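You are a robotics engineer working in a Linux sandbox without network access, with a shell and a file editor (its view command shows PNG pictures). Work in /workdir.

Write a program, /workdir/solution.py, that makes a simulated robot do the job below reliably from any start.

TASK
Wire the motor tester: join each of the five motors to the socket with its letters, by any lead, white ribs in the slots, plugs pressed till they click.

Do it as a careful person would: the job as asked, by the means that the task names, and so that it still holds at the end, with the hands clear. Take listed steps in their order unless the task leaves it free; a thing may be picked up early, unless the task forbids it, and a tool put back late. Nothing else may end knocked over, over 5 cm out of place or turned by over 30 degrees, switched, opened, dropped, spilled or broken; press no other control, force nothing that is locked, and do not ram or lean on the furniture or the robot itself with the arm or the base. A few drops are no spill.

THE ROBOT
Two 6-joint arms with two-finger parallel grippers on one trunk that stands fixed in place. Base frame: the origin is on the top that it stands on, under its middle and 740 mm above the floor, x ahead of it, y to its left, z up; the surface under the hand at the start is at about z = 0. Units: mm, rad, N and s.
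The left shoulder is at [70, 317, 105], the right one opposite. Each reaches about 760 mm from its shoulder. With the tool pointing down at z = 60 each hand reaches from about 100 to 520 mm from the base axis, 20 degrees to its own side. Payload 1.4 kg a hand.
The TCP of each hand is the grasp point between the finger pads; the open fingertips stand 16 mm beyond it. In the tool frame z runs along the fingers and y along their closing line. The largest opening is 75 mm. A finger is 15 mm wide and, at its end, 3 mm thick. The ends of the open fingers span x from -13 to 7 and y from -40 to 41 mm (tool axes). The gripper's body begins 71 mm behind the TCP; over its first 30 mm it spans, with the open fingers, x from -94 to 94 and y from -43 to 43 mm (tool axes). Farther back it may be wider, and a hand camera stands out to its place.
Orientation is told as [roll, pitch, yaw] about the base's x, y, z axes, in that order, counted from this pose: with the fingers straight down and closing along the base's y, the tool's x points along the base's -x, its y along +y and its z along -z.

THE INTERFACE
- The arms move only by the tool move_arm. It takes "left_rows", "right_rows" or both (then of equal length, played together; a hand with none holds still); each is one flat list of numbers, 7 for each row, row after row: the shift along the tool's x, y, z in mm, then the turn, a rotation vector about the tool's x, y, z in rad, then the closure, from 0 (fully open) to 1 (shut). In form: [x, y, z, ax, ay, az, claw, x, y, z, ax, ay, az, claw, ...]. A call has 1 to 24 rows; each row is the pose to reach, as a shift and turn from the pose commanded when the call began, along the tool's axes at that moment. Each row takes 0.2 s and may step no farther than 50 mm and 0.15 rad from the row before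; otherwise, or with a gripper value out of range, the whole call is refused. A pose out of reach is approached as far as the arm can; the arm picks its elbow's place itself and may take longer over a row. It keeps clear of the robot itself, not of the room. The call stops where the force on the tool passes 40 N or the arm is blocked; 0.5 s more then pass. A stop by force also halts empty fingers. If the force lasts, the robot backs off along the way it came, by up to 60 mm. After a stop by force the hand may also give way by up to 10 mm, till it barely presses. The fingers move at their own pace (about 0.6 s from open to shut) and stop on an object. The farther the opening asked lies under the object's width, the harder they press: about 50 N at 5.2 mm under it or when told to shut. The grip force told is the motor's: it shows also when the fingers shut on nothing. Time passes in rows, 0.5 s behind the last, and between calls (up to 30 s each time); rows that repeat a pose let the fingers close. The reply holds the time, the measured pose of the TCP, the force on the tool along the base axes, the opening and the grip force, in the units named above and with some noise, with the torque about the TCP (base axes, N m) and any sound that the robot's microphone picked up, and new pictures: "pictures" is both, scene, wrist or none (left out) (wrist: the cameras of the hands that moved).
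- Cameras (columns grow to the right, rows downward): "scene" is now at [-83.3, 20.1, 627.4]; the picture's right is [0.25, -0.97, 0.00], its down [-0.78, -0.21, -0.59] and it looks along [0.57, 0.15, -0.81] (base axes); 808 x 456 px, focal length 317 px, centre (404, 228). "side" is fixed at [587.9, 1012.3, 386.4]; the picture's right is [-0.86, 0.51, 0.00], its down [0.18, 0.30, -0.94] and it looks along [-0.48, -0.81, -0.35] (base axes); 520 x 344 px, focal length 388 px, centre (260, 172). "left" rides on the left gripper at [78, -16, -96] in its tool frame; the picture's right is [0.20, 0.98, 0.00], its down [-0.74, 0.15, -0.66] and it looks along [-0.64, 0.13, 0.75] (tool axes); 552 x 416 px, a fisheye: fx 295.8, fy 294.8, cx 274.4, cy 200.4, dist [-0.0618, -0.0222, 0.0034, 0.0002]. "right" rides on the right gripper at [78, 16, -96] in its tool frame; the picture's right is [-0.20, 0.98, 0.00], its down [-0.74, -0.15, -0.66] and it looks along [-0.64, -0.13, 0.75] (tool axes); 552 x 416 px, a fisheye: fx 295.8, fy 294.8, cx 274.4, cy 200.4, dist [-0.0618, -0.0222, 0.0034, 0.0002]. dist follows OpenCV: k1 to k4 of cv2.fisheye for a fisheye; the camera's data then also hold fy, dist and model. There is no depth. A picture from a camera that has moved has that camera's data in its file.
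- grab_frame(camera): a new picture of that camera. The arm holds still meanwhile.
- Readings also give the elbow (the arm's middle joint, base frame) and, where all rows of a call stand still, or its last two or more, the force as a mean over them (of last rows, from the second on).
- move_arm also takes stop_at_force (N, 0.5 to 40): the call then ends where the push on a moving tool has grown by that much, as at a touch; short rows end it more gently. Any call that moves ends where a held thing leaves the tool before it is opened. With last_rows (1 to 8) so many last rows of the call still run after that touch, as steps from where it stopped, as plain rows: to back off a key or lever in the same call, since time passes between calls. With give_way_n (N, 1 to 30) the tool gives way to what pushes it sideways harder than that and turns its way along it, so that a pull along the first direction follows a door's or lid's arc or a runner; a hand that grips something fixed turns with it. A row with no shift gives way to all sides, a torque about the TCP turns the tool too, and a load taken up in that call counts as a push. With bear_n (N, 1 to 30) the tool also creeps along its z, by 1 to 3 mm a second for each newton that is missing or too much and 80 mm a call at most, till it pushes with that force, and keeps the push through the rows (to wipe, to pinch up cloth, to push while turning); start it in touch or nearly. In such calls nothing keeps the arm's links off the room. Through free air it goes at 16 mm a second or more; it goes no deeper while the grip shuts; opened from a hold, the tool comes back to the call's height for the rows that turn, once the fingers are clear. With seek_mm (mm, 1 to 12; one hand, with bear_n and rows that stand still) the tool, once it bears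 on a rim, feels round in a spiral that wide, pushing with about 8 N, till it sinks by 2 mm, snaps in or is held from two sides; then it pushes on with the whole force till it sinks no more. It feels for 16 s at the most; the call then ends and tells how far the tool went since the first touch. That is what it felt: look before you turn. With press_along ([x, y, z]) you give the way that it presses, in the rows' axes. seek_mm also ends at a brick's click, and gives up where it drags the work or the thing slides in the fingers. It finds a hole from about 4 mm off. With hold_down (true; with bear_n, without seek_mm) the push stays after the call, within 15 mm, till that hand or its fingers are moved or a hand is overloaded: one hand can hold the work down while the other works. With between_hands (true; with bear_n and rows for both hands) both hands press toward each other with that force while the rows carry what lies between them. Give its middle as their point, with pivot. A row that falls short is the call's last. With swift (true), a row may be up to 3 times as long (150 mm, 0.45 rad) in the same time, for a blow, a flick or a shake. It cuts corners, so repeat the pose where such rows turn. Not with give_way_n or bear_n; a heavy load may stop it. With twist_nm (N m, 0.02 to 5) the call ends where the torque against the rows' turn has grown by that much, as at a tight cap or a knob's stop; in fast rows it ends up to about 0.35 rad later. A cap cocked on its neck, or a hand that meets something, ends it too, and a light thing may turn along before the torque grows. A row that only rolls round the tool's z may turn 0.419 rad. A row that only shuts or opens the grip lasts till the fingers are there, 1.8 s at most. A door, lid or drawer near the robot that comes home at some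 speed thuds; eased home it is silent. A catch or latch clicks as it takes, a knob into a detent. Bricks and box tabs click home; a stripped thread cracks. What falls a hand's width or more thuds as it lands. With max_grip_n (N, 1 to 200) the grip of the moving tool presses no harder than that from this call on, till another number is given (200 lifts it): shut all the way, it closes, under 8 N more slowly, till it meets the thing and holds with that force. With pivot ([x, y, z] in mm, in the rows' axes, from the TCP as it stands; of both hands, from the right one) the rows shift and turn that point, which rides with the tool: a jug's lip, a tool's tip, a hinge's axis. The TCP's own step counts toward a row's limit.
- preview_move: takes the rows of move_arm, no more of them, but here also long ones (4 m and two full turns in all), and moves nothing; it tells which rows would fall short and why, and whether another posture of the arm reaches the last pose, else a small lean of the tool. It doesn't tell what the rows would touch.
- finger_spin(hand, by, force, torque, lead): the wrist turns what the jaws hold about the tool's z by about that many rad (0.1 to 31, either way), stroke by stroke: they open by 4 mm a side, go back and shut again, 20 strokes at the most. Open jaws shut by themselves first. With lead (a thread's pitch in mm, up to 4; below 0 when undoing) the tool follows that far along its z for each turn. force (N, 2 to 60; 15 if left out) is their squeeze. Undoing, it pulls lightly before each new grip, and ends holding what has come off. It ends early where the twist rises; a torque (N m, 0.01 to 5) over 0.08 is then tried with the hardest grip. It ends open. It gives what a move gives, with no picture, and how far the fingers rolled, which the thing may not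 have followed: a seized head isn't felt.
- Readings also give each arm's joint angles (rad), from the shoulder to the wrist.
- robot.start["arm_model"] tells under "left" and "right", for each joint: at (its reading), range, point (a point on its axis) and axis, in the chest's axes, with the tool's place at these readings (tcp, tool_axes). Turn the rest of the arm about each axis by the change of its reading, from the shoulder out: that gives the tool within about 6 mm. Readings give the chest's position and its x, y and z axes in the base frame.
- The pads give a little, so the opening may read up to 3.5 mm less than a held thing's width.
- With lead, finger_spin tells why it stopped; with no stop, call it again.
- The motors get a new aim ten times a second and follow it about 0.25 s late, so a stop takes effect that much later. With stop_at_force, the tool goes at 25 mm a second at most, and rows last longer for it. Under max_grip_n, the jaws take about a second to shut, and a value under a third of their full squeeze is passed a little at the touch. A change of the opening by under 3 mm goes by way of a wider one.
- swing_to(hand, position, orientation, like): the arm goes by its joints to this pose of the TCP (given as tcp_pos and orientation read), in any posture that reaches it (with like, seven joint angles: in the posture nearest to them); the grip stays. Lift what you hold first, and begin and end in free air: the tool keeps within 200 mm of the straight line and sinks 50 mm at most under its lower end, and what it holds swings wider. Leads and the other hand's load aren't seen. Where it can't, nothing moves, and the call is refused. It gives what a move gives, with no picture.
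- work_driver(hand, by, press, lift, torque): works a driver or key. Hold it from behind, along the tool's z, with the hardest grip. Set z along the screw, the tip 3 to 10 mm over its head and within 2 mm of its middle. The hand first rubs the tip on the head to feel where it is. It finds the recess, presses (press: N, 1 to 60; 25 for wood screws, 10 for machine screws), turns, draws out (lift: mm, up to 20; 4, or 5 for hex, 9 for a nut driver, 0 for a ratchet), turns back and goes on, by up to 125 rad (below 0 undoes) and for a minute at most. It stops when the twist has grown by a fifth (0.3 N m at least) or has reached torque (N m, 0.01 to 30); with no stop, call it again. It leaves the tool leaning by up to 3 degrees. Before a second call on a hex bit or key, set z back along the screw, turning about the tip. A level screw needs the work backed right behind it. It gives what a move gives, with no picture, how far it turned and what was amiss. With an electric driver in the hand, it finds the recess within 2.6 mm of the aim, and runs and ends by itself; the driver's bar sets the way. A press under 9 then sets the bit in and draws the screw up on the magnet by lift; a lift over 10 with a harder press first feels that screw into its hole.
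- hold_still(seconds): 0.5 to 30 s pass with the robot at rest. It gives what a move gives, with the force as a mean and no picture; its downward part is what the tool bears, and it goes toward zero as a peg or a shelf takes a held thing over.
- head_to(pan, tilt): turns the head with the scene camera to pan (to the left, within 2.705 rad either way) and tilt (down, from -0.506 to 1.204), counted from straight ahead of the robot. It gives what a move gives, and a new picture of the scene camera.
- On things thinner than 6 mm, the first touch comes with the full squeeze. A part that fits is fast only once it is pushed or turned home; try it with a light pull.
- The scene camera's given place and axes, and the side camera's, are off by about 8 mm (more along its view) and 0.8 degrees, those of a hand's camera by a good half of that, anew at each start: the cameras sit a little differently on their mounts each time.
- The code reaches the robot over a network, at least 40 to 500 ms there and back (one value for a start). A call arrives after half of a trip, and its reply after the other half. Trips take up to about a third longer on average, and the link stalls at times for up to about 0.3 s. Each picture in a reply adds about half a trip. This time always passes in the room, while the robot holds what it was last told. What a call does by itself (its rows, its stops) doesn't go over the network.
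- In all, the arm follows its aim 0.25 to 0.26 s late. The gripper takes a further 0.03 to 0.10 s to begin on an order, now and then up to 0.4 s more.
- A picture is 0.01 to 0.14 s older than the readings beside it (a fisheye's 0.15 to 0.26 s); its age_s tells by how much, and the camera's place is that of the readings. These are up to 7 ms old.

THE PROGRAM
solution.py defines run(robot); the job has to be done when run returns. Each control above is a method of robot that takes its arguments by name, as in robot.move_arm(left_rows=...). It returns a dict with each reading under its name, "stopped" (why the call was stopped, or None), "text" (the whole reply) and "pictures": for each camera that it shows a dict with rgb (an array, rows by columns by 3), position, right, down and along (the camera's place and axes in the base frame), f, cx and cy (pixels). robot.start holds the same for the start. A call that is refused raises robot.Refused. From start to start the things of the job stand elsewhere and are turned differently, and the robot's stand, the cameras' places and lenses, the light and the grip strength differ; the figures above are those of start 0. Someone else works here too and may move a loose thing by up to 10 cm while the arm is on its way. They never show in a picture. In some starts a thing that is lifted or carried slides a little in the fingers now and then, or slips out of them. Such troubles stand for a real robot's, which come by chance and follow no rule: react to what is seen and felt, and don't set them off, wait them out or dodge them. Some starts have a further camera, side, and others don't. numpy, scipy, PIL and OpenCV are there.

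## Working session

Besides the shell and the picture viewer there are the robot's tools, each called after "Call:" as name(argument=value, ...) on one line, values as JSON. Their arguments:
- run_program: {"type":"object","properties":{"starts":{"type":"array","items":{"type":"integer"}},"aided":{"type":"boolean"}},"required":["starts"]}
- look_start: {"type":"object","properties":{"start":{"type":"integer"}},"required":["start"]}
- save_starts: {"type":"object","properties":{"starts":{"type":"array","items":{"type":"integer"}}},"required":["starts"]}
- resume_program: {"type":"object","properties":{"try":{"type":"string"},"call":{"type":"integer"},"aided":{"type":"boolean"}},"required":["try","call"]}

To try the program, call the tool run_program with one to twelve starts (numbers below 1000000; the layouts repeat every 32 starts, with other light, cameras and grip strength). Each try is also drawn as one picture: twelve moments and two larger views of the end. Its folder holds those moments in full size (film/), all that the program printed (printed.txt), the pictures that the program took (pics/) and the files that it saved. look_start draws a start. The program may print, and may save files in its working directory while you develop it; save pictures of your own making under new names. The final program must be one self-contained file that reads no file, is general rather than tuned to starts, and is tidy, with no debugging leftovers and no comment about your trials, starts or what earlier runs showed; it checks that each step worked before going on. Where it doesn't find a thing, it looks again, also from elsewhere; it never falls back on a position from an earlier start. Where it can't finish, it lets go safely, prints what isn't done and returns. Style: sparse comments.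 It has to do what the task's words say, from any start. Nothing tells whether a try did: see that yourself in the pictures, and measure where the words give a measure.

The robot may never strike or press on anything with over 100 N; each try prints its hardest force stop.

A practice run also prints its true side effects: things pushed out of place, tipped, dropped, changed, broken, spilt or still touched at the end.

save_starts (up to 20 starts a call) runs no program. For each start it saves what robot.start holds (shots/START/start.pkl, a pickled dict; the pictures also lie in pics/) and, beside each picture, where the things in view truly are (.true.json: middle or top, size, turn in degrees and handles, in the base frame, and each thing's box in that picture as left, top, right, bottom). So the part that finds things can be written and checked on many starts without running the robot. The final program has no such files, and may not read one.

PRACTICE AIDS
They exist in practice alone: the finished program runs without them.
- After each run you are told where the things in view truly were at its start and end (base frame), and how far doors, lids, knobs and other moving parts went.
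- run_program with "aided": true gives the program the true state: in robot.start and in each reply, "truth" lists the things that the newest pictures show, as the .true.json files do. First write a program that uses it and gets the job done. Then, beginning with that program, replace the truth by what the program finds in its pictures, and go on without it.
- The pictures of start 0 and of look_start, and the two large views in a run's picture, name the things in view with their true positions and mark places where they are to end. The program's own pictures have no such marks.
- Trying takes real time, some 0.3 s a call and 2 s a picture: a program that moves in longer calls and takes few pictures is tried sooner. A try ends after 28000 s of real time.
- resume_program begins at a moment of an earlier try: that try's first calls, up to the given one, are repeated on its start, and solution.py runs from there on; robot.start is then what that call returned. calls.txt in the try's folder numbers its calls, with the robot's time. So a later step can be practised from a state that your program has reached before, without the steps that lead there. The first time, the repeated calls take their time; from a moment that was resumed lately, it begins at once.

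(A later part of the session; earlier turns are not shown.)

```bash
cd /workdir && wc -l src/*.py && cat b.sh && cat src/s6_job.py
```

```text
    46 src/arm0.py
    33 src/base0.py
   181 src/board.py
    38 src/dbg.py
    40 src/exp0.py
    52 src/geo.py
     2 src/k0.py
   114 src/s0_geo.py
    85 src/s1_vis.py
   147 src/s2_board.py
   272 src/s3_plug.py
   289 src/s4_arm.py
   200 src/s5_plan.py
   575 src/s6_job.py
   104 src/vis.py
    22 src/x0.py
    53 src/x1.py
    26 src/x2.py
    11 src/x3.py
    41 src/x4.py
  2331 total
#!/bin/bash
# dev build: parts + debug helpers + stdin
cd /workdir; cat src/s[0-9]*.py src/dbg.py - > solution.py
# ---------------------------------------------------------------- the job
LIGHT_GRIP, FIRM_GRIP = 5, 40
CLEAR_HEIGHT = 195.0
ATTEMPTS = 9
SURVEY = [((-45, 80, 150), 180), ((-45, -100, 150), 160), ((-70, -260, 140), 130), ((-70, 260, 140), 215), ((-20, 0, 130), 180)]
SEARCH = [((-10, 270, 150), 270), ((-10, -270, 150), 90), ((-110, 300, 150), 200), ((-110, -300, 150), 140), ((-45, 0, 190), 180),
          ((90, 110, 190), 200), ((90, -110, 190), 160), ((-150, 200, 150), 270), ((-150, -200, 150), 90)]
THROWS = [((-20, 200, 150), (75, 215, 115)), ((-40, 210, 150), (60, 240, 115)), ((0, 215, 150), (100, 230, 120)), ((-20, 235, 150), (90, 265, 115))]
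END_SOCKETS = {1: ('motor', 0), -1: ('motor', 4)}


class Failed(Exception):
    """A step did not work; the plug has to be looked for again."""


class Wiring:
    def __init__(self, robot):
        self.robot, self.marks = robot, landmarks({})
        self.seated, self.sightings, self.bench = {}, {colour: [] for colour in HUES}, None
        self.laid, self.tried, self.throws, self.hold = [], [], dict.fromkeys(HUES, 0), None
        self.arm = Arm(robot, self.find_tester())
        self.plan = Planner(self.arm, self.seated)
        self.calibrate()

    # ---- seeing
    def find_tester(self):
        picture, (pan, tilt) = self.robot.start['pictures']['scene'], self.robot.start['head pan, tilt']
        best = search_board(picture, self.marks)
        for turn in (0.25, 0.5, -0.2):
            if best[0] > 0.7:
                break
            best = max(best, search_board(self.robot.head_to(pan=pan + turn, tilt=tilt)['pictures']['scene'], self.marks),
                       key=lambda b: b[0])
        if best[0] < 0.35:
            raise Failed('the tester is not in sight')
        return best[1]

    def visit(self, place, angle, **options):
        G = self.arm.eased(pose(leaning(heading(rad(angle)), 0), place))
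        self.arm.travel(G, CLEAR_HEIGHT if self.seated else 145, look=True, **options)

    def calibrate(self):
        """Look over the tester and the leads; fit the camera's mount and the arm's errors, and read the letters."""
        arm, c, shots, fixes = self.arm, self.arm.calibration, [], []
        for place, angle in SURVEY:
            self.visit(place, angle, width=30)
            shots.append((arm.q, arm.picture))
        colours = [b for b in (bench_colour(p['rgb']) for _, p in shots) if b is not None]
        self.bench = np.median(colours, 0)
        X, share = fit_fingers(arm.picture, np.max([p['rgb'] for _, p in shots], 0), inv(c.mount), arm.width, self.bench)
        if share > 0.5:
            c.first_mount = c.mount = inv(X)
        dbg('fingers', share, c.mount[:3, 3], self.bench)
        for k in [0, 1, 4, 2, 3] + list(range(5, 5 + len(SEARCH))):
            if k >= len(shots):
                self.visit(*SEARCH[(k - 1) % len(SEARCH)])
                shots.append((arm.q, arm.picture))
            q, picture = shots[k]
            reach, doubt = (30, (15, 0.07)) if len(fixes) < 2 else (12, (6, 0.03))
            fix = track_board(picture, inv(c.tool(q) @ c.mount), self.marks, reach, doubt)
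            dbg('  cal', k, fix and fix[2], fix and untwist(inv(c.tool(q) @ c.mount) @ inv(fix[0])) * [1, 1, 1, 57, 57, 57])
            if fix and fix[2] >= 6:
                c.add(q, *fix[:2])
                fixes.append((picture, fix[0]))
            self.names = read_names(fixes) if k >= 3 and k != 4 and len(fixes) >= 3 else None
            if self.names:
                break
        else:
            raise Failed("the tester's letters can't be read")
        self.marks = landmarks(self.names)
        for q, picture in shots:
            self.note(View(picture, c.tool(q) @ c.mount, self.bench, finger_hulls(picture, inv(c.mount), arm.width)))

    def sockets_of(self, colour):
        return [s for s, c in self.seated.items() if c == colour]

    def note(self, view):
        """Remember where loose plugs show in this view, and forget the places that it shows empty."""
        eye = view.C[:3, 3]
        for colour, places in self.sightings.items():
            taken = view.pixels(np.array([seated_pose(s)[:3, 3] + 5 * UP for s in self.sockets_of(colour)]).reshape(-1, 3))
            if len(taken) == 2:
                places.clear()
                continue
            found = [p for p in view.patches(colour) if abs(p[0]) < 300 and abs(p[1]) < 440 and p[1] > self.arm.foot[1] - 490
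                     and not (norm(taken - view.pixels(p), axis=1) < 14 * view.cam['f'] / norm(p - eye)).any()]
            kept = [o for o in places if all(norm(o - p) > 24 for p in found) and not (view.shows(o) and norm(o - eye) < 330)]
            places[:] = found + kept

    def view(self, held=False, touching=False):
        """The last picture, placed by the tester where that shows; with the tool's pose by the same reckoning."""
        arm, c = self.arm, self.arm.calibration
        C = arm.tool @ c.mount
        fix = track_board(arm.picture, inv(C), self.marks, 4, (1.5, 0.008)) or track_board(arm.picture, inv(C), self.marks, 9, (4, 0.02))
        dbg('   fix', fix and fix[2], fix and untwist(inv(C) @ inv(fix[0])) * [1, 1, 1, 57, 57, 57], 'call', ncall())
        if fix and fix[2] >= 4 and not touching:
            c.add(arm.q, *fix[:2])
        self.seen_tool = inv(fix[0]) @ inv(c.mount) if fix else arm.tool
        if not touching:
            self.correction = arm.tool @ inv(self.seen_tool)
        view = View(arm.picture, arm.tool @ c.mount, self.bench, finger_hulls(arm.picture, inv(c.mount), arm.width))
        if not held:
            self.note(view)
        return view

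    def see_hold(self, colour, guesses):
        """How the plug sits in the fingers in the last picture."""
        arm = self.arm
        if not 10 < arm.width < 17.5:
            raise Failed(f'the fingers stand {arm.width} mm apart')
        mount = arm.calibration.mount
        view = View(arm.picture, mount, self.bench, finger_hulls(arm.picture, inv(mount), arm.width, (-1,)))
        hold, match = fit_hold(view, colour, guesses)
        if match < 0.6:
            wider = fit_hold(view, colour, guesses[0].nearby((0, -7, 7), (0, -0.4, 0.4, 0.8)))
            hold, match = wider if wider[1] > match + 0.12 else (hold if match > 0.45 else guesses[0], match)
        dbg('  held', hold.middle, round(deg(hold.swing)), hold.roll, round(match, 2), 'w', arm.width, arm.reply['left_finger_force'], truth(self, colour), true_hold(self, colour))
        snap(view, hold.pose, f'held {match:.2f}', self, colour)
        if match < 0.2:
            raise Failed('no plug shows between the fingers')
        self.hold = hold
        return hold

    def examine(self, colour, p):
        """(pose, views) of the loose plugs of this colour about p, from close by and from more sides till the rib shows."""
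        arm, views, guesses = self.arm, [], []
        outward = np.sign(p[1]) if p[0] > -60 else np.sign(arm.foot[1] - p[1])
        towards = first = unit([-1, 0.3 * outward, 0]) if p[0] > -60 else unit(arm.foot - p * [1, 1, 0])
        if self.sockets_of(colour) and abs(p[1]) > 140:
            outward = -np.sign(p[1])
            towards = first = unit([-0.3, -outward, 0])
        for look in range(3):
            G = self.plan.lookout(p, towards)
            if G is None:
                break
            near = norm((G - arm.tool)[:2, 3]) < 60 and G[:3, 0] @ arm.tool[:3, 0] > 0.85 or not self.seated
            arm.travel(G, max(G[2, 3] + 30, 120) if near else CLEAR_HEIGHT, width=70, look=True)
            self.sightings[colour] = [o for o in self.sightings[colour] if norm(o - p) > 30]
            before = list(self.sightings[colour])
            view = self.view()
            spots = [o for o in self.sightings[colour] if not any(o is b for b in before) and norm(o - p) < (45 if views else 130)]
            spots = sorted(spots, key=lambda o: norm(o - p))[:1 if views else 2]
            if not spots and not views:
                dbg('  nothing at', p, truth(self, colour))
                break
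            views = [view] + views if spots else views
            found = [identify_plug(views, colour, guess_plug(view, colour, o) + guesses) for o in spots]
            for f in found:  # dbg
                P, m = f[0]  # dbg
                dbg('  plug', P[:3, 3], 'nose', P[:3, 2], 'rib', P[:3, 0], round(m, 2), [round(v.rib_evidence(colour, P), 2) for v in views], truth(self, colour)); snap(view, P, f'plug{look} {m:.2f}', self, colour)
            sure = [(f[0][0], views) for f in found if plain_to_see(views, colour, f)]
            if sure:
                return sure
            if found:
                P, match = found[0][0]
                p, guesses = P[:3, 3], distinct_axes(found[0])
            if match < 0.3:
                break
            if look == 2 and match > 0.5:
                return [(P, views)]
            if match < 0.6:
                views, guesses = views[1:], []
            towards = rot([0, 0, -outward * rad((70, -70, 0)[look])]) @ first
            if views and abs(P[2, 0]) < 0.8 and all(unit(v.C[:3, 3] - p) @ P[:3, 0] < 0.3 for v in views):
                towards = unit(P[:3, 0] * [1, 1, 0])
        self.sightings[colour] = [o for o in self.sightings[colour] if norm(o - p) > 30]
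        return []

    def find(self, colour, anchor):
        """Loose plugs of this colour: first where they were last seen, then anywhere."""
        centre = anchor if anchor is not None else np.mean(self.sightings[colour] or [np.zeros(3)], 0)
        for place in [None] + sorted(SEARCH, key=lambda s: norm((s[0] - centre)[:2])):
            if place:
                self.visit(*place, width=70)
                self.view()
            for _ in range(3):
                likely = [p for p in self.sightings[colour] if anchor is None or norm(p - anchor) < 380]
                found = likely and self.examine(colour, likely[0])
                if found:
                    return found
        raise Failed(f'no loose {colour} plug is in sight')

    def rise(self, view, socket):
        """How far (mm) the plug in this socket stands above its seat, and how well it matches."""
        P, colour = seated_pose(socket), self.seated[socket]
        fits = [fit_plug([view], colour, lambda x: shifted(P, x + start * UP), np.zeros(3), lambda x: x * [2, 2, 0.05]) + (start,)
                for start in (0, 5)]
        x, match, start = max(fits, key=lambda f: f[1])
        dbg('  rise', socket, x + start * UP, round(match, 2), truth(self, colour)); snap(view, shifted(P, x + start * UP), f'seat {match:.2f}', self, colour)
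        return x[2] + start, match

    # ---- handling
    def follow_plug(self, colour, P, afloat):
        """The pose, in the last picture, of the plug that was at P."""
        view = self.view()
        spots = [o for o in view.patches(colour) if norm(o - P[:3, 3]) < 30]

        def best(starts):
            return max((refit_plug([view], colour, S, (0.05, 0.05, 0.05, 10, 10, 14), 2.0, afloat=afloat) for S in starts),
                       key=lambda f: f[1])
        Q, match = best([P] + [slid(view, pose(P[:3, :3], o), P[2, 3]) for o in spots])
        if match < 0.8 and spots:
            turned = [pose(P[:3, :3] @ rot(sign * 0.35 * e), spots[0]) for e in np.eye(3) for sign in (1, -1)]
            Q, match = max((Q, match + 0.03), best(slid(view, S, P[2, 3] - 2) for S in turned), key=lambda f: f[1])
        dbg('  near', Q[:3, 3], Q[:3, 2], Q[:3, 0], round(match, 2), 'gap', round(height_over_support(Q), 1), truth(self, colour))
        snap(view, Q, f'near {match:.2f}', self, colour)
        if match < 0.45:
            raise Failed('the plug is not where it was')
        return Q

    def pick(self, colour, P, views, hold):
        """Take the plug lightly, looking again on the way down, for the hand may push its lead."""
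        arm, gap = self.arm, height_over_support(P)
        afloat = gap if gap > 4 and len(views) > 1 else 0.0
        heights, planned = [36, 12], P
        for look in range(6):
            grasp = self.plan.grasp_pose(P, hold.swing, hold.roll)
            if grasp is None or norm(untwist(inv(planned) @ P) * np.repeat([1, 30], 3)) > 5:
                planned = P
                grasp = min([g for g in self.plan.grasps(P, [hold.roll])], default=[None] * 3,
                            key=lambda g: g[0] + 1.5 * norm(rotvec(g[1][:3, :3].T @ arm.tool[:3, :3])))[1:]
            G, hold = grasp[:2]
            if G is None or look and G[:3, 0] @ arm.tool[:3, 0] < 0.7:
                raise Failed('the plug has moved to where it cannot be taken this way')
            if not heights:
                break
            above = shifted(G, heights.pop(0) * way_out(G))
            if look == 0:
                arm.travel(above, max(above[2, 3] + 35, arm.tool[2, 3]), width=40, look=True)
            else:
                arm.go([above], step=10, width=32, look=True)
            Q = self.follow_plug(colour, P, afloat)
            if not heights and look < 3 and norm(apply(Q, [0, 0, -14]) - apply(P, [0, 0, -14])) > 4:
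                heights = [8]
            P = Q
        self.sightings[colour].insert(0, P[:3, 3])
        low = shifted(G, -1.0 * UP)
        arm.go([low], step=5, width=28, free=False)
        arm.settle(low, 1.8, free=False)
        dbg('  down', (arm.tool - G)[:3, 3], hold.middle, round(deg(hold.swing)), 'axis', G[:3, 2], arm.reply['left_contact_force'], truth(self, colour))
        if norm((arm.tool - G)[:3, 3]) > 6:
            raise Failed('something is in the way of the hand')
        arm.grip(0, max_grip_n=LIGHT_GRIP)
        if arm.width > 17.5:
            dbg('  stalled', arm.width)
            arm.go([shifted(arm.tool, 1.5 * UP)], free=False)
            arm.grip(0)
        if not 10 < arm.width < 17.5:
            raise Failed(f'the fingers closed to {arm.width} mm')
        G = arm.tool
        middle = apply(inv(G), P[:3, 3])
        arm.go([arm.eased(shifted(G, 35 * UP))], step=12, look=True)
        self.sightings[colour] = [o for o in self.sightings[colour] if norm(o - P[:3, 3]) > 24]
        roll = hold.roll
        if abs(arm.width + 0.5 - hold.width) > 1.8:
            turned = {(roll + k) % 4: rolled(P, k * np.pi / 2) for k in (-1, 1)}
            roll = max(turned, key=lambda r: sum(v.rib_evidence(colour, turned[r]) for v in views)
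                       + 0.5 * (G @ Hold(middle, hold.swing, r).pose)[:3, 0] @ P[:3, 0])
< truncated lines 284-319 >
...end(apply(G, hold.middle))
        self.sightings[colour].insert(0, self.laid[-1])
        self.let_go()

    def let_go(self):
        arm, self.hold = self.arm, None
        arm.grip(max(arm.width + 2, 28), max_grip_n=FIRM_GRIP)
        G = arm.tool
        arm.go([shifted(G, 25 * way_out(G)), arm.eased(shifted(G, 70 * way_out(G)))], step=[12, 25], look=True)
        return self.view()

    def trail(self, colour, hover):
        """Lift the held plug till its lead hangs free, set the other plug down beside the tester, and lay it over."""
        arm, side = self.arm, [1, np.sign(hover[1, 3]), 1]
        down, over = (pose(hover[:3, :3], np.multiply(p, side)) for p in THROWS[self.throws[colour] % len(THROWS)])
        self.throws[colour] += 1
        self.sightings[colour] = [np.array([down[0, 3] + 15, down[1, 3] + 20 * side[1], 8])]
        dbg('  throw', down[:3, 3], over[:3, 3])
        arm.go([arm.eased(shifted(M, (z - M[2, 3]) * UP)) for M, z in ((arm.tool, 200), (down, 310))], step=45, turn=0.14, rest=3)
        arm.go([arm.eased(down), arm.eased(over), arm.eased(shifted(hover, 12 * UP)), hover], step=[25, 20, 25, 10], look=True)

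    def press(self, poses, forces):
        """Push the held plug through these poses; whether it clicked."""
        arm, clicks = self.arm, self.arm.clicks
        arm.go(poses, step=4, forces=np.outer(forces, -UP), rest=1)
        if arm.clicks == clicks:
            arm.go(poses[-1:], step=4, forces=[-21 * UP], rest=1)
        return arm.clicks > clicks

    def measure(self, colour, swings, touching=False):
        """Find the tester and the held plug in the last picture. The plug's distance from the camera is kept as it was."""
        eye, hold = self.arm.calibration.mount[:3, 3], self.hold
        self.view(True, touching)
        seen = self.see_hold(colour, hold.nearby((0,), (0, -0.2, 0.2)) + hold.nearby((-4, 4)))
        self.hold = seen.at_range(eye, norm(hold.nose - eye))
        if min(abs(seen.swing - s) for s in swings) > rad(10):
            raise Failed('the plug has turned in the fingers')

    def nose_at(self, p, swings):
        """The tool pose that has the plug upright with its nose at p, as the last picture placed the tester."""
        hold = self.hold
        R = SOCKET_AXES @ Hold(hold.middle, np.clip(hold.swing, min(swings), max(swings)), hold.roll).pose[:3, :3].T
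        return self.correction @ pose(R, p - R @ hold.nose)

    def feel_rim(self, colour, rim, swings):
        """Rest the nose on the socket's wall. That tells its distance from the camera, which pictures tell poorly."""
        arm = self.arm
        wall = rim + ([5.8, 0, 0] if self.hold.roll % 2 else [0, 8, 0])
        low = self.nose_at(wall - 6 * UP, swings)
        arm.go([shifted(low, 14 * UP), low], step=[10, 4], free=False, look=True)
        if (arm.tool - low)[2, 3] < 2:
            arm.sink(4, look=True)
        self.measure(colour, swings, touching=True)
        eye = arm.calibration.mount[:3, 3]
        start, nose = apply(self.seen_tool, [eye, self.hold.nose])
        excess = (rim[2] - 0.6 - nose[2]) / unit(nose - start)[2]
        self.hold = self.hold.at_range(eye, norm(self.hold.nose - eye) + np.clip(excess, -8, 8))
        dbg('  felt', round(excess, 1), 'lag', (arm.tool - low)[:3, 3], 'nose', apply(self.seen_tool, self.hold.nose) - wall, 'mid', apply(self.seen_tool, self.hold.middle) - rim, truth(self, colour))

    def press_in(self, colour, socket, swings, attempts):
        """Centre the held plug over the socket, let it in gently, and press; whether it clicked."""
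        arm, rim = self.arm, SOCKETS[socket]
        arm.grip(0, max_grip_n=FIRM_GRIP)
        self.correction = np.eye(4)
        hover = self.nose_at(rim + 16 * UP, swings)
        if self.sockets_of(colour):
            arm.travel(hover, CLEAR_HEIGHT, look=True)
        else:
            self.trail(colour, hover)
        for attempt in range(attempts):
            self.measure(colour, swings)
            self.feel_rim(colour, rim, swings)
            lag = None
            for _ in range(4):
                lag = arm.creep(self.nose_at(rim + 3 * UP, swings), lag)
                self.measure(colour, swings)
                miss = apply(self.seen_tool, self.hold.nose) - rim
                dbg('  miss', miss)
                if norm(miss[:2]) < 0.8 and miss[2] > 1:
                    break
            arm.sink(miss[2] + 7, rest=1)
            depth = rim[2] - apply(inv(self.correction) @ arm.tool, self.hold.nose)[2]
            dbg('  light', round(depth, 1), arm.reply['left_contact_force'])
            if depth > 2.5 and self.press([self.nose_at(rim - d * UP, swings) for d in (7, 10)], [8, 15]):
                dbg('  pressed', True, apply(inv(self.correction) @ arm.tool, self.hold.nose) - rim, arm.reply['left_contact_force'], truth(self, colour))
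                self.seated[socket] = colour
                self.release(socket)
                return True
            dbg('  pressed', False, apply(inv(self.correction) @ arm.tool, self.hold.nose) - rim, arm.reply['left_contact_force'], truth(self, colour))
            arm.go([arm.tool, self.nose_at(rim + 4 * UP, swings), self.nose_at(rim + 16 * UP, swings)], step=8, look=True)
        return False

    def release(self, socket):
        self.arm.go([self.arm.tool], forces=[-3 * UP], step=8)
        self.arm.pops += self.rise(self.let_go(), socket)[1] < 0.25

    def take_hold(self, socket, swing):
        """Grip the plug that stands in this socket; the fingers come in from behind, under the arch of its lead."""
        arm, hold = self.arm, Hold.by_tail(swing, 0)
        G = seated_pose(socket) @ inv(hold.pose)
        arm.travel(arm.eased(shifted(G, [12, 0, 26])), CLEAR_HEIGHT, width=34, look=True)
        if self.rise(self.view(), socket)[1] < 0.25:
            del self.seated[socket]
            raise Failed('the plug is no longer in its socket')
        G = self.correction @ G
        arm.go([shifted(G, 18 * UP), G], step=8, width=28)
        arm.settle(G, 1.5)
        hold = Hold(apply(inv(arm.tool) @ self.correction, seated_pose(socket)[:3, 3]), swing, 0)
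        arm.grip(0, max_grip_n=FIRM_GRIP)
        if not 13.5 < arm.width < 17.5:
            raise Failed(f'the fingers closed to {arm.width} mm')
        return hold

    def move(self, socket, target):
        """Pull the plug out of one socket and press it into another."""
        arm, colour = self.arm, self.seated[socket]
        here, there = self.plan.swings(socket, 0), self.plan.swings(target, 0)
        if not here or not there:
            raise Failed('the socket is out of reach')
        hold = self.take_hold(socket, middle_swing([s for s in here if fits(s, there)] or here))
        G, pops = arm.tool, arm.pops
        del self.seated[socket]
        self.hold = hold
        try:
            arm.go([shifted(G, 3 * UP), shifted(G, 14 * UP), shifted(G, 35 * UP)], step=[6, 6, 12], forces=[12 * UP, 6 * UP, 0 * UP], look=True)
        finally:
            arm.pops = max(pops, arm.pops - 1)
        eye = arm.calibration.mount[:3, 3]
        self.hold = self.see_hold(colour, hold.nearby()).at_range(eye, norm(hold.nose - eye))
        if not self.press_in(colour, target, there, 5):
            raise Failed('the plug does not click')

    def press_home(self, socket):
        """Press a seated plug down again; whether it had come loose."""
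        self.take_hold(socket, middle_swing(self.plan.swings(socket, 0) or [0]))
        clicks = self.arm.clicks
        self.arm.go([shifted(self.arm.tool, -3 * UP)], step=3, forces=[-16 * UP], rest=2)
        self.release(socket)
        return self.arm.clicks > clicks

    def twisted(self, colour, P, side):
        """Whether, with this plug in the end socket on that side, the lead's other plug would hang over the tester."""
        others = [o - P[:3, 3] for o in self.sightings[colour] if 25 < norm(o - P[:3, 3]) < 150]
        return bool(others) and min(others, key=norm) @ P[:3, 1] * side < 0

    def plug_in(self, colour, socket):
        """Seat a loose plug of this colour in the socket."""
        anchor = next((SOCKETS[s] for s in self.sockets_of(colour)), None)
        found, side = self.find(colour, anchor), np.sign(SOCKETS[socket][1]) * (anchor is None)
        if all(self.twisted(colour, P, side) for P, _ in found):
            P = found[0][0]
            found += self.examine(colour, min((o for o in self.sightings[colour] if norm(o - P[:3, 3]) > 25), key=lambda o: norm(o - P[:3, 3])))
        options = [(self.plan.choose(P, socket), P, views) for P, views in found]
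        options = [(choice[0] + 1.5 * self.twisted(colour, P, side) + sum(norm(P[:3, 3] - p) < 25 for p in self.tried), *choice[1:], P, views)
                   for choice, P, views in options if choice]
        if not options:
            raise Failed('the plug is out of reach')
        cost, planned, usable, P, views = min(options, key=lambda o: o[0])
        dbg('  grasp', round(cost, 2), round(deg(planned.swing)), planned.roll, usable)
        self.tried.append(P[:3, 3])
        hold = self.pick(colour, P, views, planned)
        swings = self.plan.swings(socket, hold.roll)
        if swings:
            hold = self.stand_up(colour, hold, swings, np.sign((SOCKETS[socket] if anchor is None else anchor)[1]) or 1)
        if not swings or not fits(hold.swing, swings):
            raise Failed('the plug is held the wrong way')
        if self.press_in(colour, socket, swings, 2 if hold.roll % 2 else 4):
            return
        for _ in range(2 * (hold.roll % 2)):  # the rib is under a finger, and may be on the other side
            hold = self.hold = Hold(self.hold.middle, self.hold.swing, (self.hold.roll + 2) % 4)
            swings = self.plan.swings(socket, hold.roll)
            if swings and fits(hold.swing, swings) and self.press_in(colour, socket, swings, 2):
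                return
        raise Failed('the plug does not click')

    def recover(self, colour):
        """Put down what is in the hand, and get clear."""
        try:
            if self.hold and 10 < self.arm.width < 17.5:
                anchor = next((SOCKETS[s] for s in self.sockets_of(colour)), None)
                return self.lay_down(colour, self.hold, anchor)
        except (Failed, Blocked):
            pass
        try:
            self.let_go()
        except Blocked:
            pass

    def review(self):
        """Look at all plugs that are in, and find those that were heard to come loose: they are out, or need pressing."""
        arm, seen = self.arm, {}
        loose, arm.pops = arm.pops, 0
        for y in (100, 0, -100):
            self.visit((-20, y, 185), 180, width=70)
            view = self.view()
            for socket in self.seated:
                if abs(SOCKETS[socket][1] - y) < 80:
                    seen[socket] = max(seen.get(socket, (0, 0)), self.rise(view, socket), key=lambda f: f[1])
        for socket in sorted(seen, key=lambda s: (seen[s][1] > 0.25, -seen[s][0])):
            if seen[socket][1] < 0.25:
                del self.seated[socket]
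                loose -= 1
            elif loose > 0:
                loose -= self.press_home(socket)

    def join(self, colour, motor, box, side):
        """Take the next step toward joining the motor to the box.

        The first plug waits in the motor at the end of the row, for only there does the second come to lie in the open.
        """
        held = self.sockets_of(colour)
        if any(self.seated.get(s, colour) != colour for s in (motor, box)):
            raise Failed('another lead is in the way')
        ends = [s for s in (END_SOCKETS[side], END_SOCKETS[-side]) if self.seated.get(s, colour) == colour
                and norm(SOCKETS[s] - SOCKETS[box]) < LEAD_REACH]
        waiting = motor if motor in END_SOCKETS.values() or not ends else ends[0]
        if len(held) == 2:
            self.move(*(s for s in held if s not in (motor, box)), *(s for s in (motor, box) if s not in held))
        elif held and self.setbacks >= 2:
            self.setbacks = 0
            self.move(held[0], waiting)
        else:
            self.plug_in(colour, waiting if not held else motor if box in held else box)

    def assign(self):
        """(colour, motor, box, side) for each motor: the inner ones first, with the leads that lie where room is needed."""
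        for place in sorted(SEARCH, key=lambda s: s[0][0]):
            if all(self.sightings.values()):
                break
            self.visit(*place)
            self.view()
        places = {colour: np.array(seen[:2] or [np.zeros(3)]) for colour, seen in self.sightings.items()}
        dbg({c: np.round(s).tolist() for c, s in self.sightings.items()}, 'foot', self.arm.foot)
        pairs = [[s for s in SOCKETS if self.names[s] == name] for name in NAMES]
        jobs = []
        for motor, box in sorted(pairs, key=lambda p: (p[0] in END_SOCKETS.values(), abs(SOCKETS[p[1]][1]), SOCKETS[p[1]][1])):
            side = int(np.sign(SOCKETS[motor if motor in END_SOCKETS.values() else box][1])) or 1
            colour = min(places, key=lambda c: norm(places[c][:, :2] - [0, side * 225], axis=1).min())
            del places[colour]
            jobs.append((colour, motor, box, side))
        return jobs

    def wire(self):
        """Join all motors; gives the letters of those that are not joined."""
        jobs, self.setbacks, reviewed = self.assign(), 0, False
        failures = {job: 0 for job in jobs}
        while True:
            left = [job for job in jobs if set(self.sockets_of(job[0])) != set(job[1:3])]
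            job = next((job for job in left if failures[job] < ATTEMPTS), None)
            dbg('==', job, self.sockets_of(job and job[0]), 't', self.arm.reply['clock'], 'call', ncall())
            if not job and reviewed and not self.arm.pops or sum(failures.values()) > 4 * ATTEMPTS:
                return [self.names[job[1]] for job in left]
            try:
                reviewed = not job or self.arm.pops > 0
                if reviewed:
                    self.review()
                else:
                    self.join(*job)
                    self.setbacks = 0
            except (Failed, Blocked) as trouble:
                job = job or jobs[-1]
                # print(f'{self.names[job[1]]}, {job[0]} lead: {trouble}')  # restore
                dbg('  !!', trouble)
                failures[job] += 1
                self.setbacks += 1
                self.recover(job[0])

    def park(self):
        self.arm.travel(self.arm.eased(pose(leaning([-1, -1], 0), (-40, 290, 240))), 240)


def run(robot):
    try:
        job = Wiring(robot)
    except (Failed, Blocked) as trouble:
        return print('Nothing is wired:', trouble)
    try:  # dbg
        print('open', job.wire())
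        job.park()
    except TimeUp: pass  # dbg
    except Exception: import traceback; dbg(traceback.format_exc()); print('CRASH')  # dbg
    finish(job)  # dbg
```

```bash
cd /workdir && cat src/s5_plan.py && cat src/dbg.py
```

```text
# ---------------------------------------------------------------- planning
SOCKET_AXES = axes(np.array([-1.0, 0, 0]), -UP)
WALLS = {side: (np.array([63, side * 161.3, 46]), np.array([0, -side, 0.0])) for side in (1, -1)}
FINGERTIP = np.array([6.5, 0, 16])
LEAD_REACH = 270.0


def fingertips(width):
    """Points on the fingers' last 18 mm."""
    return np.array([[x, side * (width / 2 + y), z] for side in (-1, 1)
                     for z, back, thick in ((16, -4.6, 2.8), (7, -13, 4.4), (-2, -21, 5.9))
                     for x in np.linspace(6.5, back, 3) for y in (0, thick)])


def hand(width):
    """Points on the rest of the hand and its camera."""
    heel = [(-30, -10, 9), (-36, -17, 11), (-43, -25, 14), (-50, -30, 16), (-56, -35, 18), (-66, -39, 20), (-75, -43, 21), (-94, -49, 24)]
    front = [(x, z, thick) for x in (6.5, -15) for z, thick in ((-11, 9), (-21, 13), (-33, 17), (-49, 24))]
    fingers = [[x, side * (width / 2 + y), z] for side in (-1, 1) for x, z, thick in heel + front for y in (0, thick / 2, thick)]
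    palm = [[x, y, -71] for x in np.linspace(-94, 8, 8) for y in np.linspace(-43, 43, 7)]
    body = [[x, y, z] for x in (-94, -43, 8) for y in (-43, 0, 43) for z in (-90, -115, -150, -190)]
    camera = [[x, y, z] for x in (40, 72, 96) for y in (-29, -5) for z in (-94, -120)]
    return np.array(fingers + palm + body + camera, float)


def seated_pose(socket, depth=10.0):
    return pose(SOCKET_AXES, SOCKETS[socket] + (16 - depth) * UP)


class Planner:
    def __init__(self, arm, seated):
        self.arm, self.seated = arm, seated

    def clearance(self, P, more=()):
        """Least distance of these points from the tester, the seated plugs, the arm's foot and the mast."""
        plugs = [[SOCKETS[s] - (6.3, 8, 0), SOCKETS[s] + (6.3, 8, 34)] for s in self.seated]
        solids = np.array([*SOLIDS, *plugs, *more])
        d = np.maximum(solids[:, 0] - P[:, None], P[:, None] - solids[:, 1])
        gaps = [(norm(np.maximum(d, 0), axis=-1) + np.minimum(d.max(-1), 0)).min(), P[:, 2].min()]
        mast = self.arm.calibration.base[:3, 3]
        for centre, radius, top in ((self.arm.foot, 45, 130), (mast, 54, 55), (mast, 34, 600)):
            gaps.append(np.maximum(norm(P[:, :2] - centre[:2], axis=1) - radius, P[:, 2] - top).min())
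        return min(gaps)

    def crowding(self, G, width):
        """0 where the hand has ample room, over 1 where it would touch something."""
        P = apply(G, hand(width))
        sign = np.minimum(P[:, 0] - 140 - 0.55 * P[:, 2], 310 - np.abs(P[:, 1])).max()
        return max(0, 1.1 - self.clearance(P) / 12) + np.clip(sign / 60, 0, 0.5)

    def tangle(self, G):
        """0..1: how deep the hand reaches in among the leads that are plugged in."""
        P, depth = apply(G, hand(16)), 0.0
        for colour in set(self.seated.values()):
            ends = [SOCKETS[s][:2] for s, c in self.seated.items() if c == colour]
            gap = norm(P[:, None, :2] - np.linspace(ends[0], ends[-1], 8), axis=-1).min(1)
            depth = max(depth, (np.clip((45 - gap) / 30, 0, 1) * np.clip((185 - P[:, 2]) / 60, 0, 1)).max())
        return depth

    def swings(self, socket, roll):
        """The swings at which a plug held with this roll can be pressed into the socket."""
        good = []
        for swing in rad(np.arange(-24, 25, 4)):
            hold = Hold.by_tail(swing, roll, 8)
            poses = [seated_pose(socket, d) @ inv(hold.pose) for d in (-15, 10, 28)]
            if all(self.arm.reaches(G) for G in poses) and self.crowding(poses[1], 24) < 0.8:
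                good.append(swing)
        return good

    def pivot(self, hold, goal, side):
        """Tool poses that turn the plug against the end motor's side, and the hold to expect; None if there are none.

        The nose is pushed on the wall till the fingertips touch that too. Then the tool leans over till the swing is right.
        """
        point, inward = WALLS[side]

        def touching(lean):
            R = leaning(inward, lean)
            return pose(R, point + 5 * np.tan(min(lean, 0)) * inward - R @ FINGERTIP)

        def needed_lean(swing):
            x, _, z = hold.swung(swing).tip - FINGERTIP
            return np.arctan2(-x, z)
        goal = next((s for s in goal + rad(np.arange(0, 40, 2)) if self.arm.reaches(touching(needed_lean(s)), 0.05)), None)
        if goal is None or goal > hold.swing:
            return None
        last = needed_lean(goal)
        first = min(np.clip(rad(48) - hold.swing, rad(-28), rad(10)), last)
        stop = touching(first)
        reach = (apply(stop, hold.tip) - point) @ inward
        start = shifted(stop, -max(reach, 0) * (inward + np.tan(max(0, hold.swing + first - rad(8))) * UP) - 2 * UP)
        start = shifted(start, UP * max(0, 20 - apply(start, hold.tip)[2]))
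        return [start] + [touching(lean) for lean in np.linspace(first, last, int((last - first) / 0.2) + 2)], hold.swung(goal)

    def grasp_pose(self, P, swing, roll):
        """(tool pose, hold, cost) for a plug with the pose P, or None."""
        closing = P[:3, :3] @ rot([0, 0, -roll * np.pi / 2])[:, 1]
        turn = min(rad([0, 4, -4, 8, -8]), key=lambda t: max(0.15, abs((rot(P[:3, 2] * t) @ closing)[2])) + 0.2 * abs(t))
        G = P @ pose(rot([0, 0, turn])) @ inv(Hold.by_tail(swing, roll).pose)
        if -G[2, 2] < np.cos(rad(45)):
            return None
        tips = apply(G, np.r_[fingertips(24), fingertips(16)])
        for lift in np.arange(max(0, 0.2 - tips[:, 2].min()), 9, 0.5):
            if self.clearance(tips - lift * G[:3, 2]) > 0.1:
                G = shifted(G, -lift * G[:3, 2])
                return G, Hold(apply(inv(G), P[:3, 3]), swing, roll), max(0, lift - 4) / 3
        return None

    def grasps(self, P, rolls=range(4)):
        """(cost, tool pose, hold) of every way to take the plug. At a small swing the palm would push on its lead."""
        found = []
        for roll in rolls:
            for swing in rad(np.arange(-110, 101, 5)):
                grasp = self.grasp_pose(P, swing, roll)
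                if grasp is None:
                    continue
                G, hold, cost = grasp
                crowding = self.crowding(G, 26)
                slack = -1 if crowding > 1 else min(self.arm.slack(G) - 0.03, self.arm.slack(shifted(G, 30 * way_out(G))))
                if slack > 0:
                    steep = max(0, np.arccos(-G[2, 2]) - rad(20))
                    awkward = min(2 * max(0, rad(65) - abs(swing)), 1.2) + 0.8 * max(0, abs(swing) - rad(65))
                    tight = 10 * max(0, 0.06 - slack) + 3 * max(0, crowding - 0.7)
                    found.append((cost + crowding + tight + self.tangle(G) + awkward + 1.5 * steep + 0.4 * (roll % 2), G, hold))
        return sorted(found, key=lambda g: g[0])

    def choose(self, P, socket):
        """(cost, hold, whether the plug can then be plugged in) of the best grasp, or None."""
        grasps = self.grasps(P)
        swings = {roll: self.swings(socket, roll) for roll in {hold.roll for _, _, hold in grasps}}
        usable = [(cost + 0.1 * max(0, 5 - len(swings[hold.roll])), hold, True) for cost, _, hold in grasps
                  if swings[hold.roll] and hold.swing > min(swings[hold.roll])]
        return min(usable or [(cost + 5, hold, False) for cost, _, hold in grasps], key=lambda g: g[0], default=None)

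    def lookout(self, p, towards):
        """A tool pose from which the camera sees the point p aslant, from the side `towards` as nearly as may be."""
        mount, points = self.arm.calibration.mount, np.r_[fingertips(70), hand(70)]

        def plain_cost(G):
            sight, (x, y, z) = apply(G, mount[:3, 3]) - p, apply(inv(G @ mount), p)
            aside, high = abs(np.arctan2(x, z)), -np.arctan2(y, z)
            off = 0.1 * aside + max(0, aside - 0.5) + max(0, high - 0.48) + max(0, 0.05 + min(aside, 0.2) - high)
            return norm(sight) / 80 + 5 * off - 3 * unit(sight) @ towards
        poses = [pose(leaning(h, 0), p + height * UP + back * h + side * np.cross(UP, h))
                 for h in map(heading, rad(np.arange(0, 360, 15))) for side in (0, -70, 70)
                 for height, back in ((70, 40), (100, 50), (70, 0), (100, 10), (100, -20), (130, -20))]
        least, best = np.inf, None
        for G in sorted(poses, key=plain_cost):
            if plain_cost(G) > least:
                break
            G = self.arm.eased(G)
            if self.arm.reaches(G, 0.02) and self.clearance(apply(G, points)) > 20:
                line = p + np.linspace(0.08, 0.6, 14)[:, None] * (apply(G, mount[:3, 3]) - p)
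                cost = plain_cost(G) + max(0, 2 - self.clearance(line) / 3) + 2 * self.tangle(G) + 2 * self.crowding(G, 70)
                if cost < least:
                    least, best = cost, G
        return best

    def resting_place(self, hold, anchor, avoid):
        """A tool pose that lays the held plug down across the line to the arm's foot, where it can be taken from either side."""
        here, side, options = self.arm.tool, np.sign(hold.swing) or 1, []
        lean = side * np.clip(np.pi / 2 - abs(hold.swing), rad(-20), rad(22))
        for x in range(-160, 101, 20):
            for y in range(-320, 321, 20):
                p = np.array([x, y, 0.0])
                span = 200 if anchor is None else norm((p - anchor)[:2])
                if span > LEAD_REACH or abs(y) < 205 and x > -140 and abs(x) > 10:
                    continue
                inward = np.arctan2(*(self.arm.foot - p)[1::-1])
                for turn in rad([-103, 103]):
                    h = heading(inward + turn)
                    natural = here[:3, 0] * side if anchor is None else unit((p - anchor) * [1, 1, 0])
                    near = min([norm((p - o)[:2]) for o in avoid] + [60])
                    cost = (norm((p - here[:3, 3])[:2]) / 200 - side * h @ natural + max(0, 190 - span) / 60
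                            + (60 - near) / 15 + 0.7 * (abs(y) < 205) + 1.0 * (abs(y) < 205 and x > -140))
                    options.append((cost, p, h))
        for _, p, h in sorted(options, key=lambda o: o[0])[:150]:
            R = leaning(h, lean)
            G = pose(R, p - R @ hold.middle)
            P = apply(G, np.r_[fingertips(24), apply(hold.pose, np.concatenate(PLUG))])
            G = shifted(G, UP * (0.5 - (P[:, 2] - support(P)).min()))
            if G[2, 3] < 55 and self.arm.reaches(G) and self.crowding(G, 26) < 0.3:
                return G
        return None


def way_out(G):
    """The steepest way up from a grasp along which neither finger meets the plug."""
    return unit(UP - G[2, 1] * G[:3, 1])


def fits(swing, swings):
    return min(abs(swing - s) for s in swings) < rad(5)


def middle_swing(swings):
    """The swing nearest to straight that leaves some room to both sides."""
    low, high = min(swings) + rad(6), max(swings) - rad(6)
    return np.clip(rad(2), low, high) if low < high else (low + high) / 2

import pickle as _pickle, time as _time
np.set_printoptions(suppress=True,precision=1,linewidth=250)
_log=[]; _snaps=[]; _n=[0]; CAP=1e9
class TimeUp(BaseException): pass
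def dbg(*a):
    open('log.txt','a').write(' '.join(str(x) for x in a)+'\n')
def deg(x): return np.degrees(x)
def ncall(): return _n[0]
_read=Arm.read
def _read2(self,reply):
    _read(self,reply); _n[0]+=reply is not self.robot.start
    if reply.get('heard'): dbg('  HEARD',reply['heard'],'call',_n[0])
    if reply['clock']>CAP and self.width>40: raise TimeUp()
Arm.read=_read2
def truths(job,col):
    B=inv(pose(None,np.r_[np.round((job.arm.calibration.board[:2,3]-[297,270])/50)*50+[297,270],0]))
    return [(apply(B,t['centre']),t['yaw'],t['tilt']) for t in job.arm.reply.get('truth',[]) if t['name']==col+' lead plug']
def truth(job,col):
    return ' '.join(f"<{c.round()} y{y:.0f} t{t}>" for c,y,t in truths(job,col))
def true_hold(job,col):
    T=[apply(inv(job.arm.tool),t[0]) for t in truths(job,col)]
    return 'T'+str(min(T,key=norm).round()) if T else ''
def draw(v,P,r=45,s=3,text='',parts=None):
    m=v.pixels(P[:3,3]).round().astype(int); im=cv2.copyMakeBorder(np.ascontiguousarray(v.cam['rgb'][...,::-1]),r,r,r,r,0); m=np.clip(m,0,np.array(v.cam['rgb'].shape[1::-1])-1)
    t=cv2.resize(im[m[1]:m[1]+2*r,m[0]:m[0]+2*r],None,fx=s,fy=s,interpolation=cv2.INTER_CUBIC); X=v.X@P; t=(255*(t/255.)**.75).astype(np.uint8)
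    for V in parts or PLUG+[RELIEF]+[RIB]*int(-X[:3,0]@X[:3,3]>0):
        h=hull(v.cam,apply(X,V)); cv2.polylines(t,[np.int32(((h[1]-m+r+.5)*s-.5)*16)],True,(0,255,255),1,cv2.LINE_AA,4)
    cv2.putText(t,text,(3,14),0,.45,(255,255,255),1); return t
def snap(v,P,text,job,col):
    n=len(_snaps); _snaps.append(n); cv2.imwrite(f'snap{n:03d}.jpg',draw(v,P,s=2,text=f'{n} {text}')); dbg('      snap',n)
    d=dict(n=n,text=text,cam={k:x for k,x in v.cam.items() if k!='rgb'},call=_n[0],C=v.C,bench=v.bench,hidden=v.hidden,P=P,colour=col,truth=truths(job,col),
           tool=job.arm.tool,seen=getattr(job,'seen_tool',None),width=job.arm.width,seated=dict(job.seated),mount=job.arm.calibration.mount,clock=job.arm.reply['clock'])
    _pickle.dump(d,open('views.pkl','ab'))
def finish(job):
    print('seated',len(job.seated),'t',job.arm.reply['clock']); dbg('END seated',len(job.seated),'t',job.arm.reply['clock'])
    job.robot.grab_frame(camera='scene')
    try: job.robot.grab_frame(camera='side')
    except Exception: pass
```

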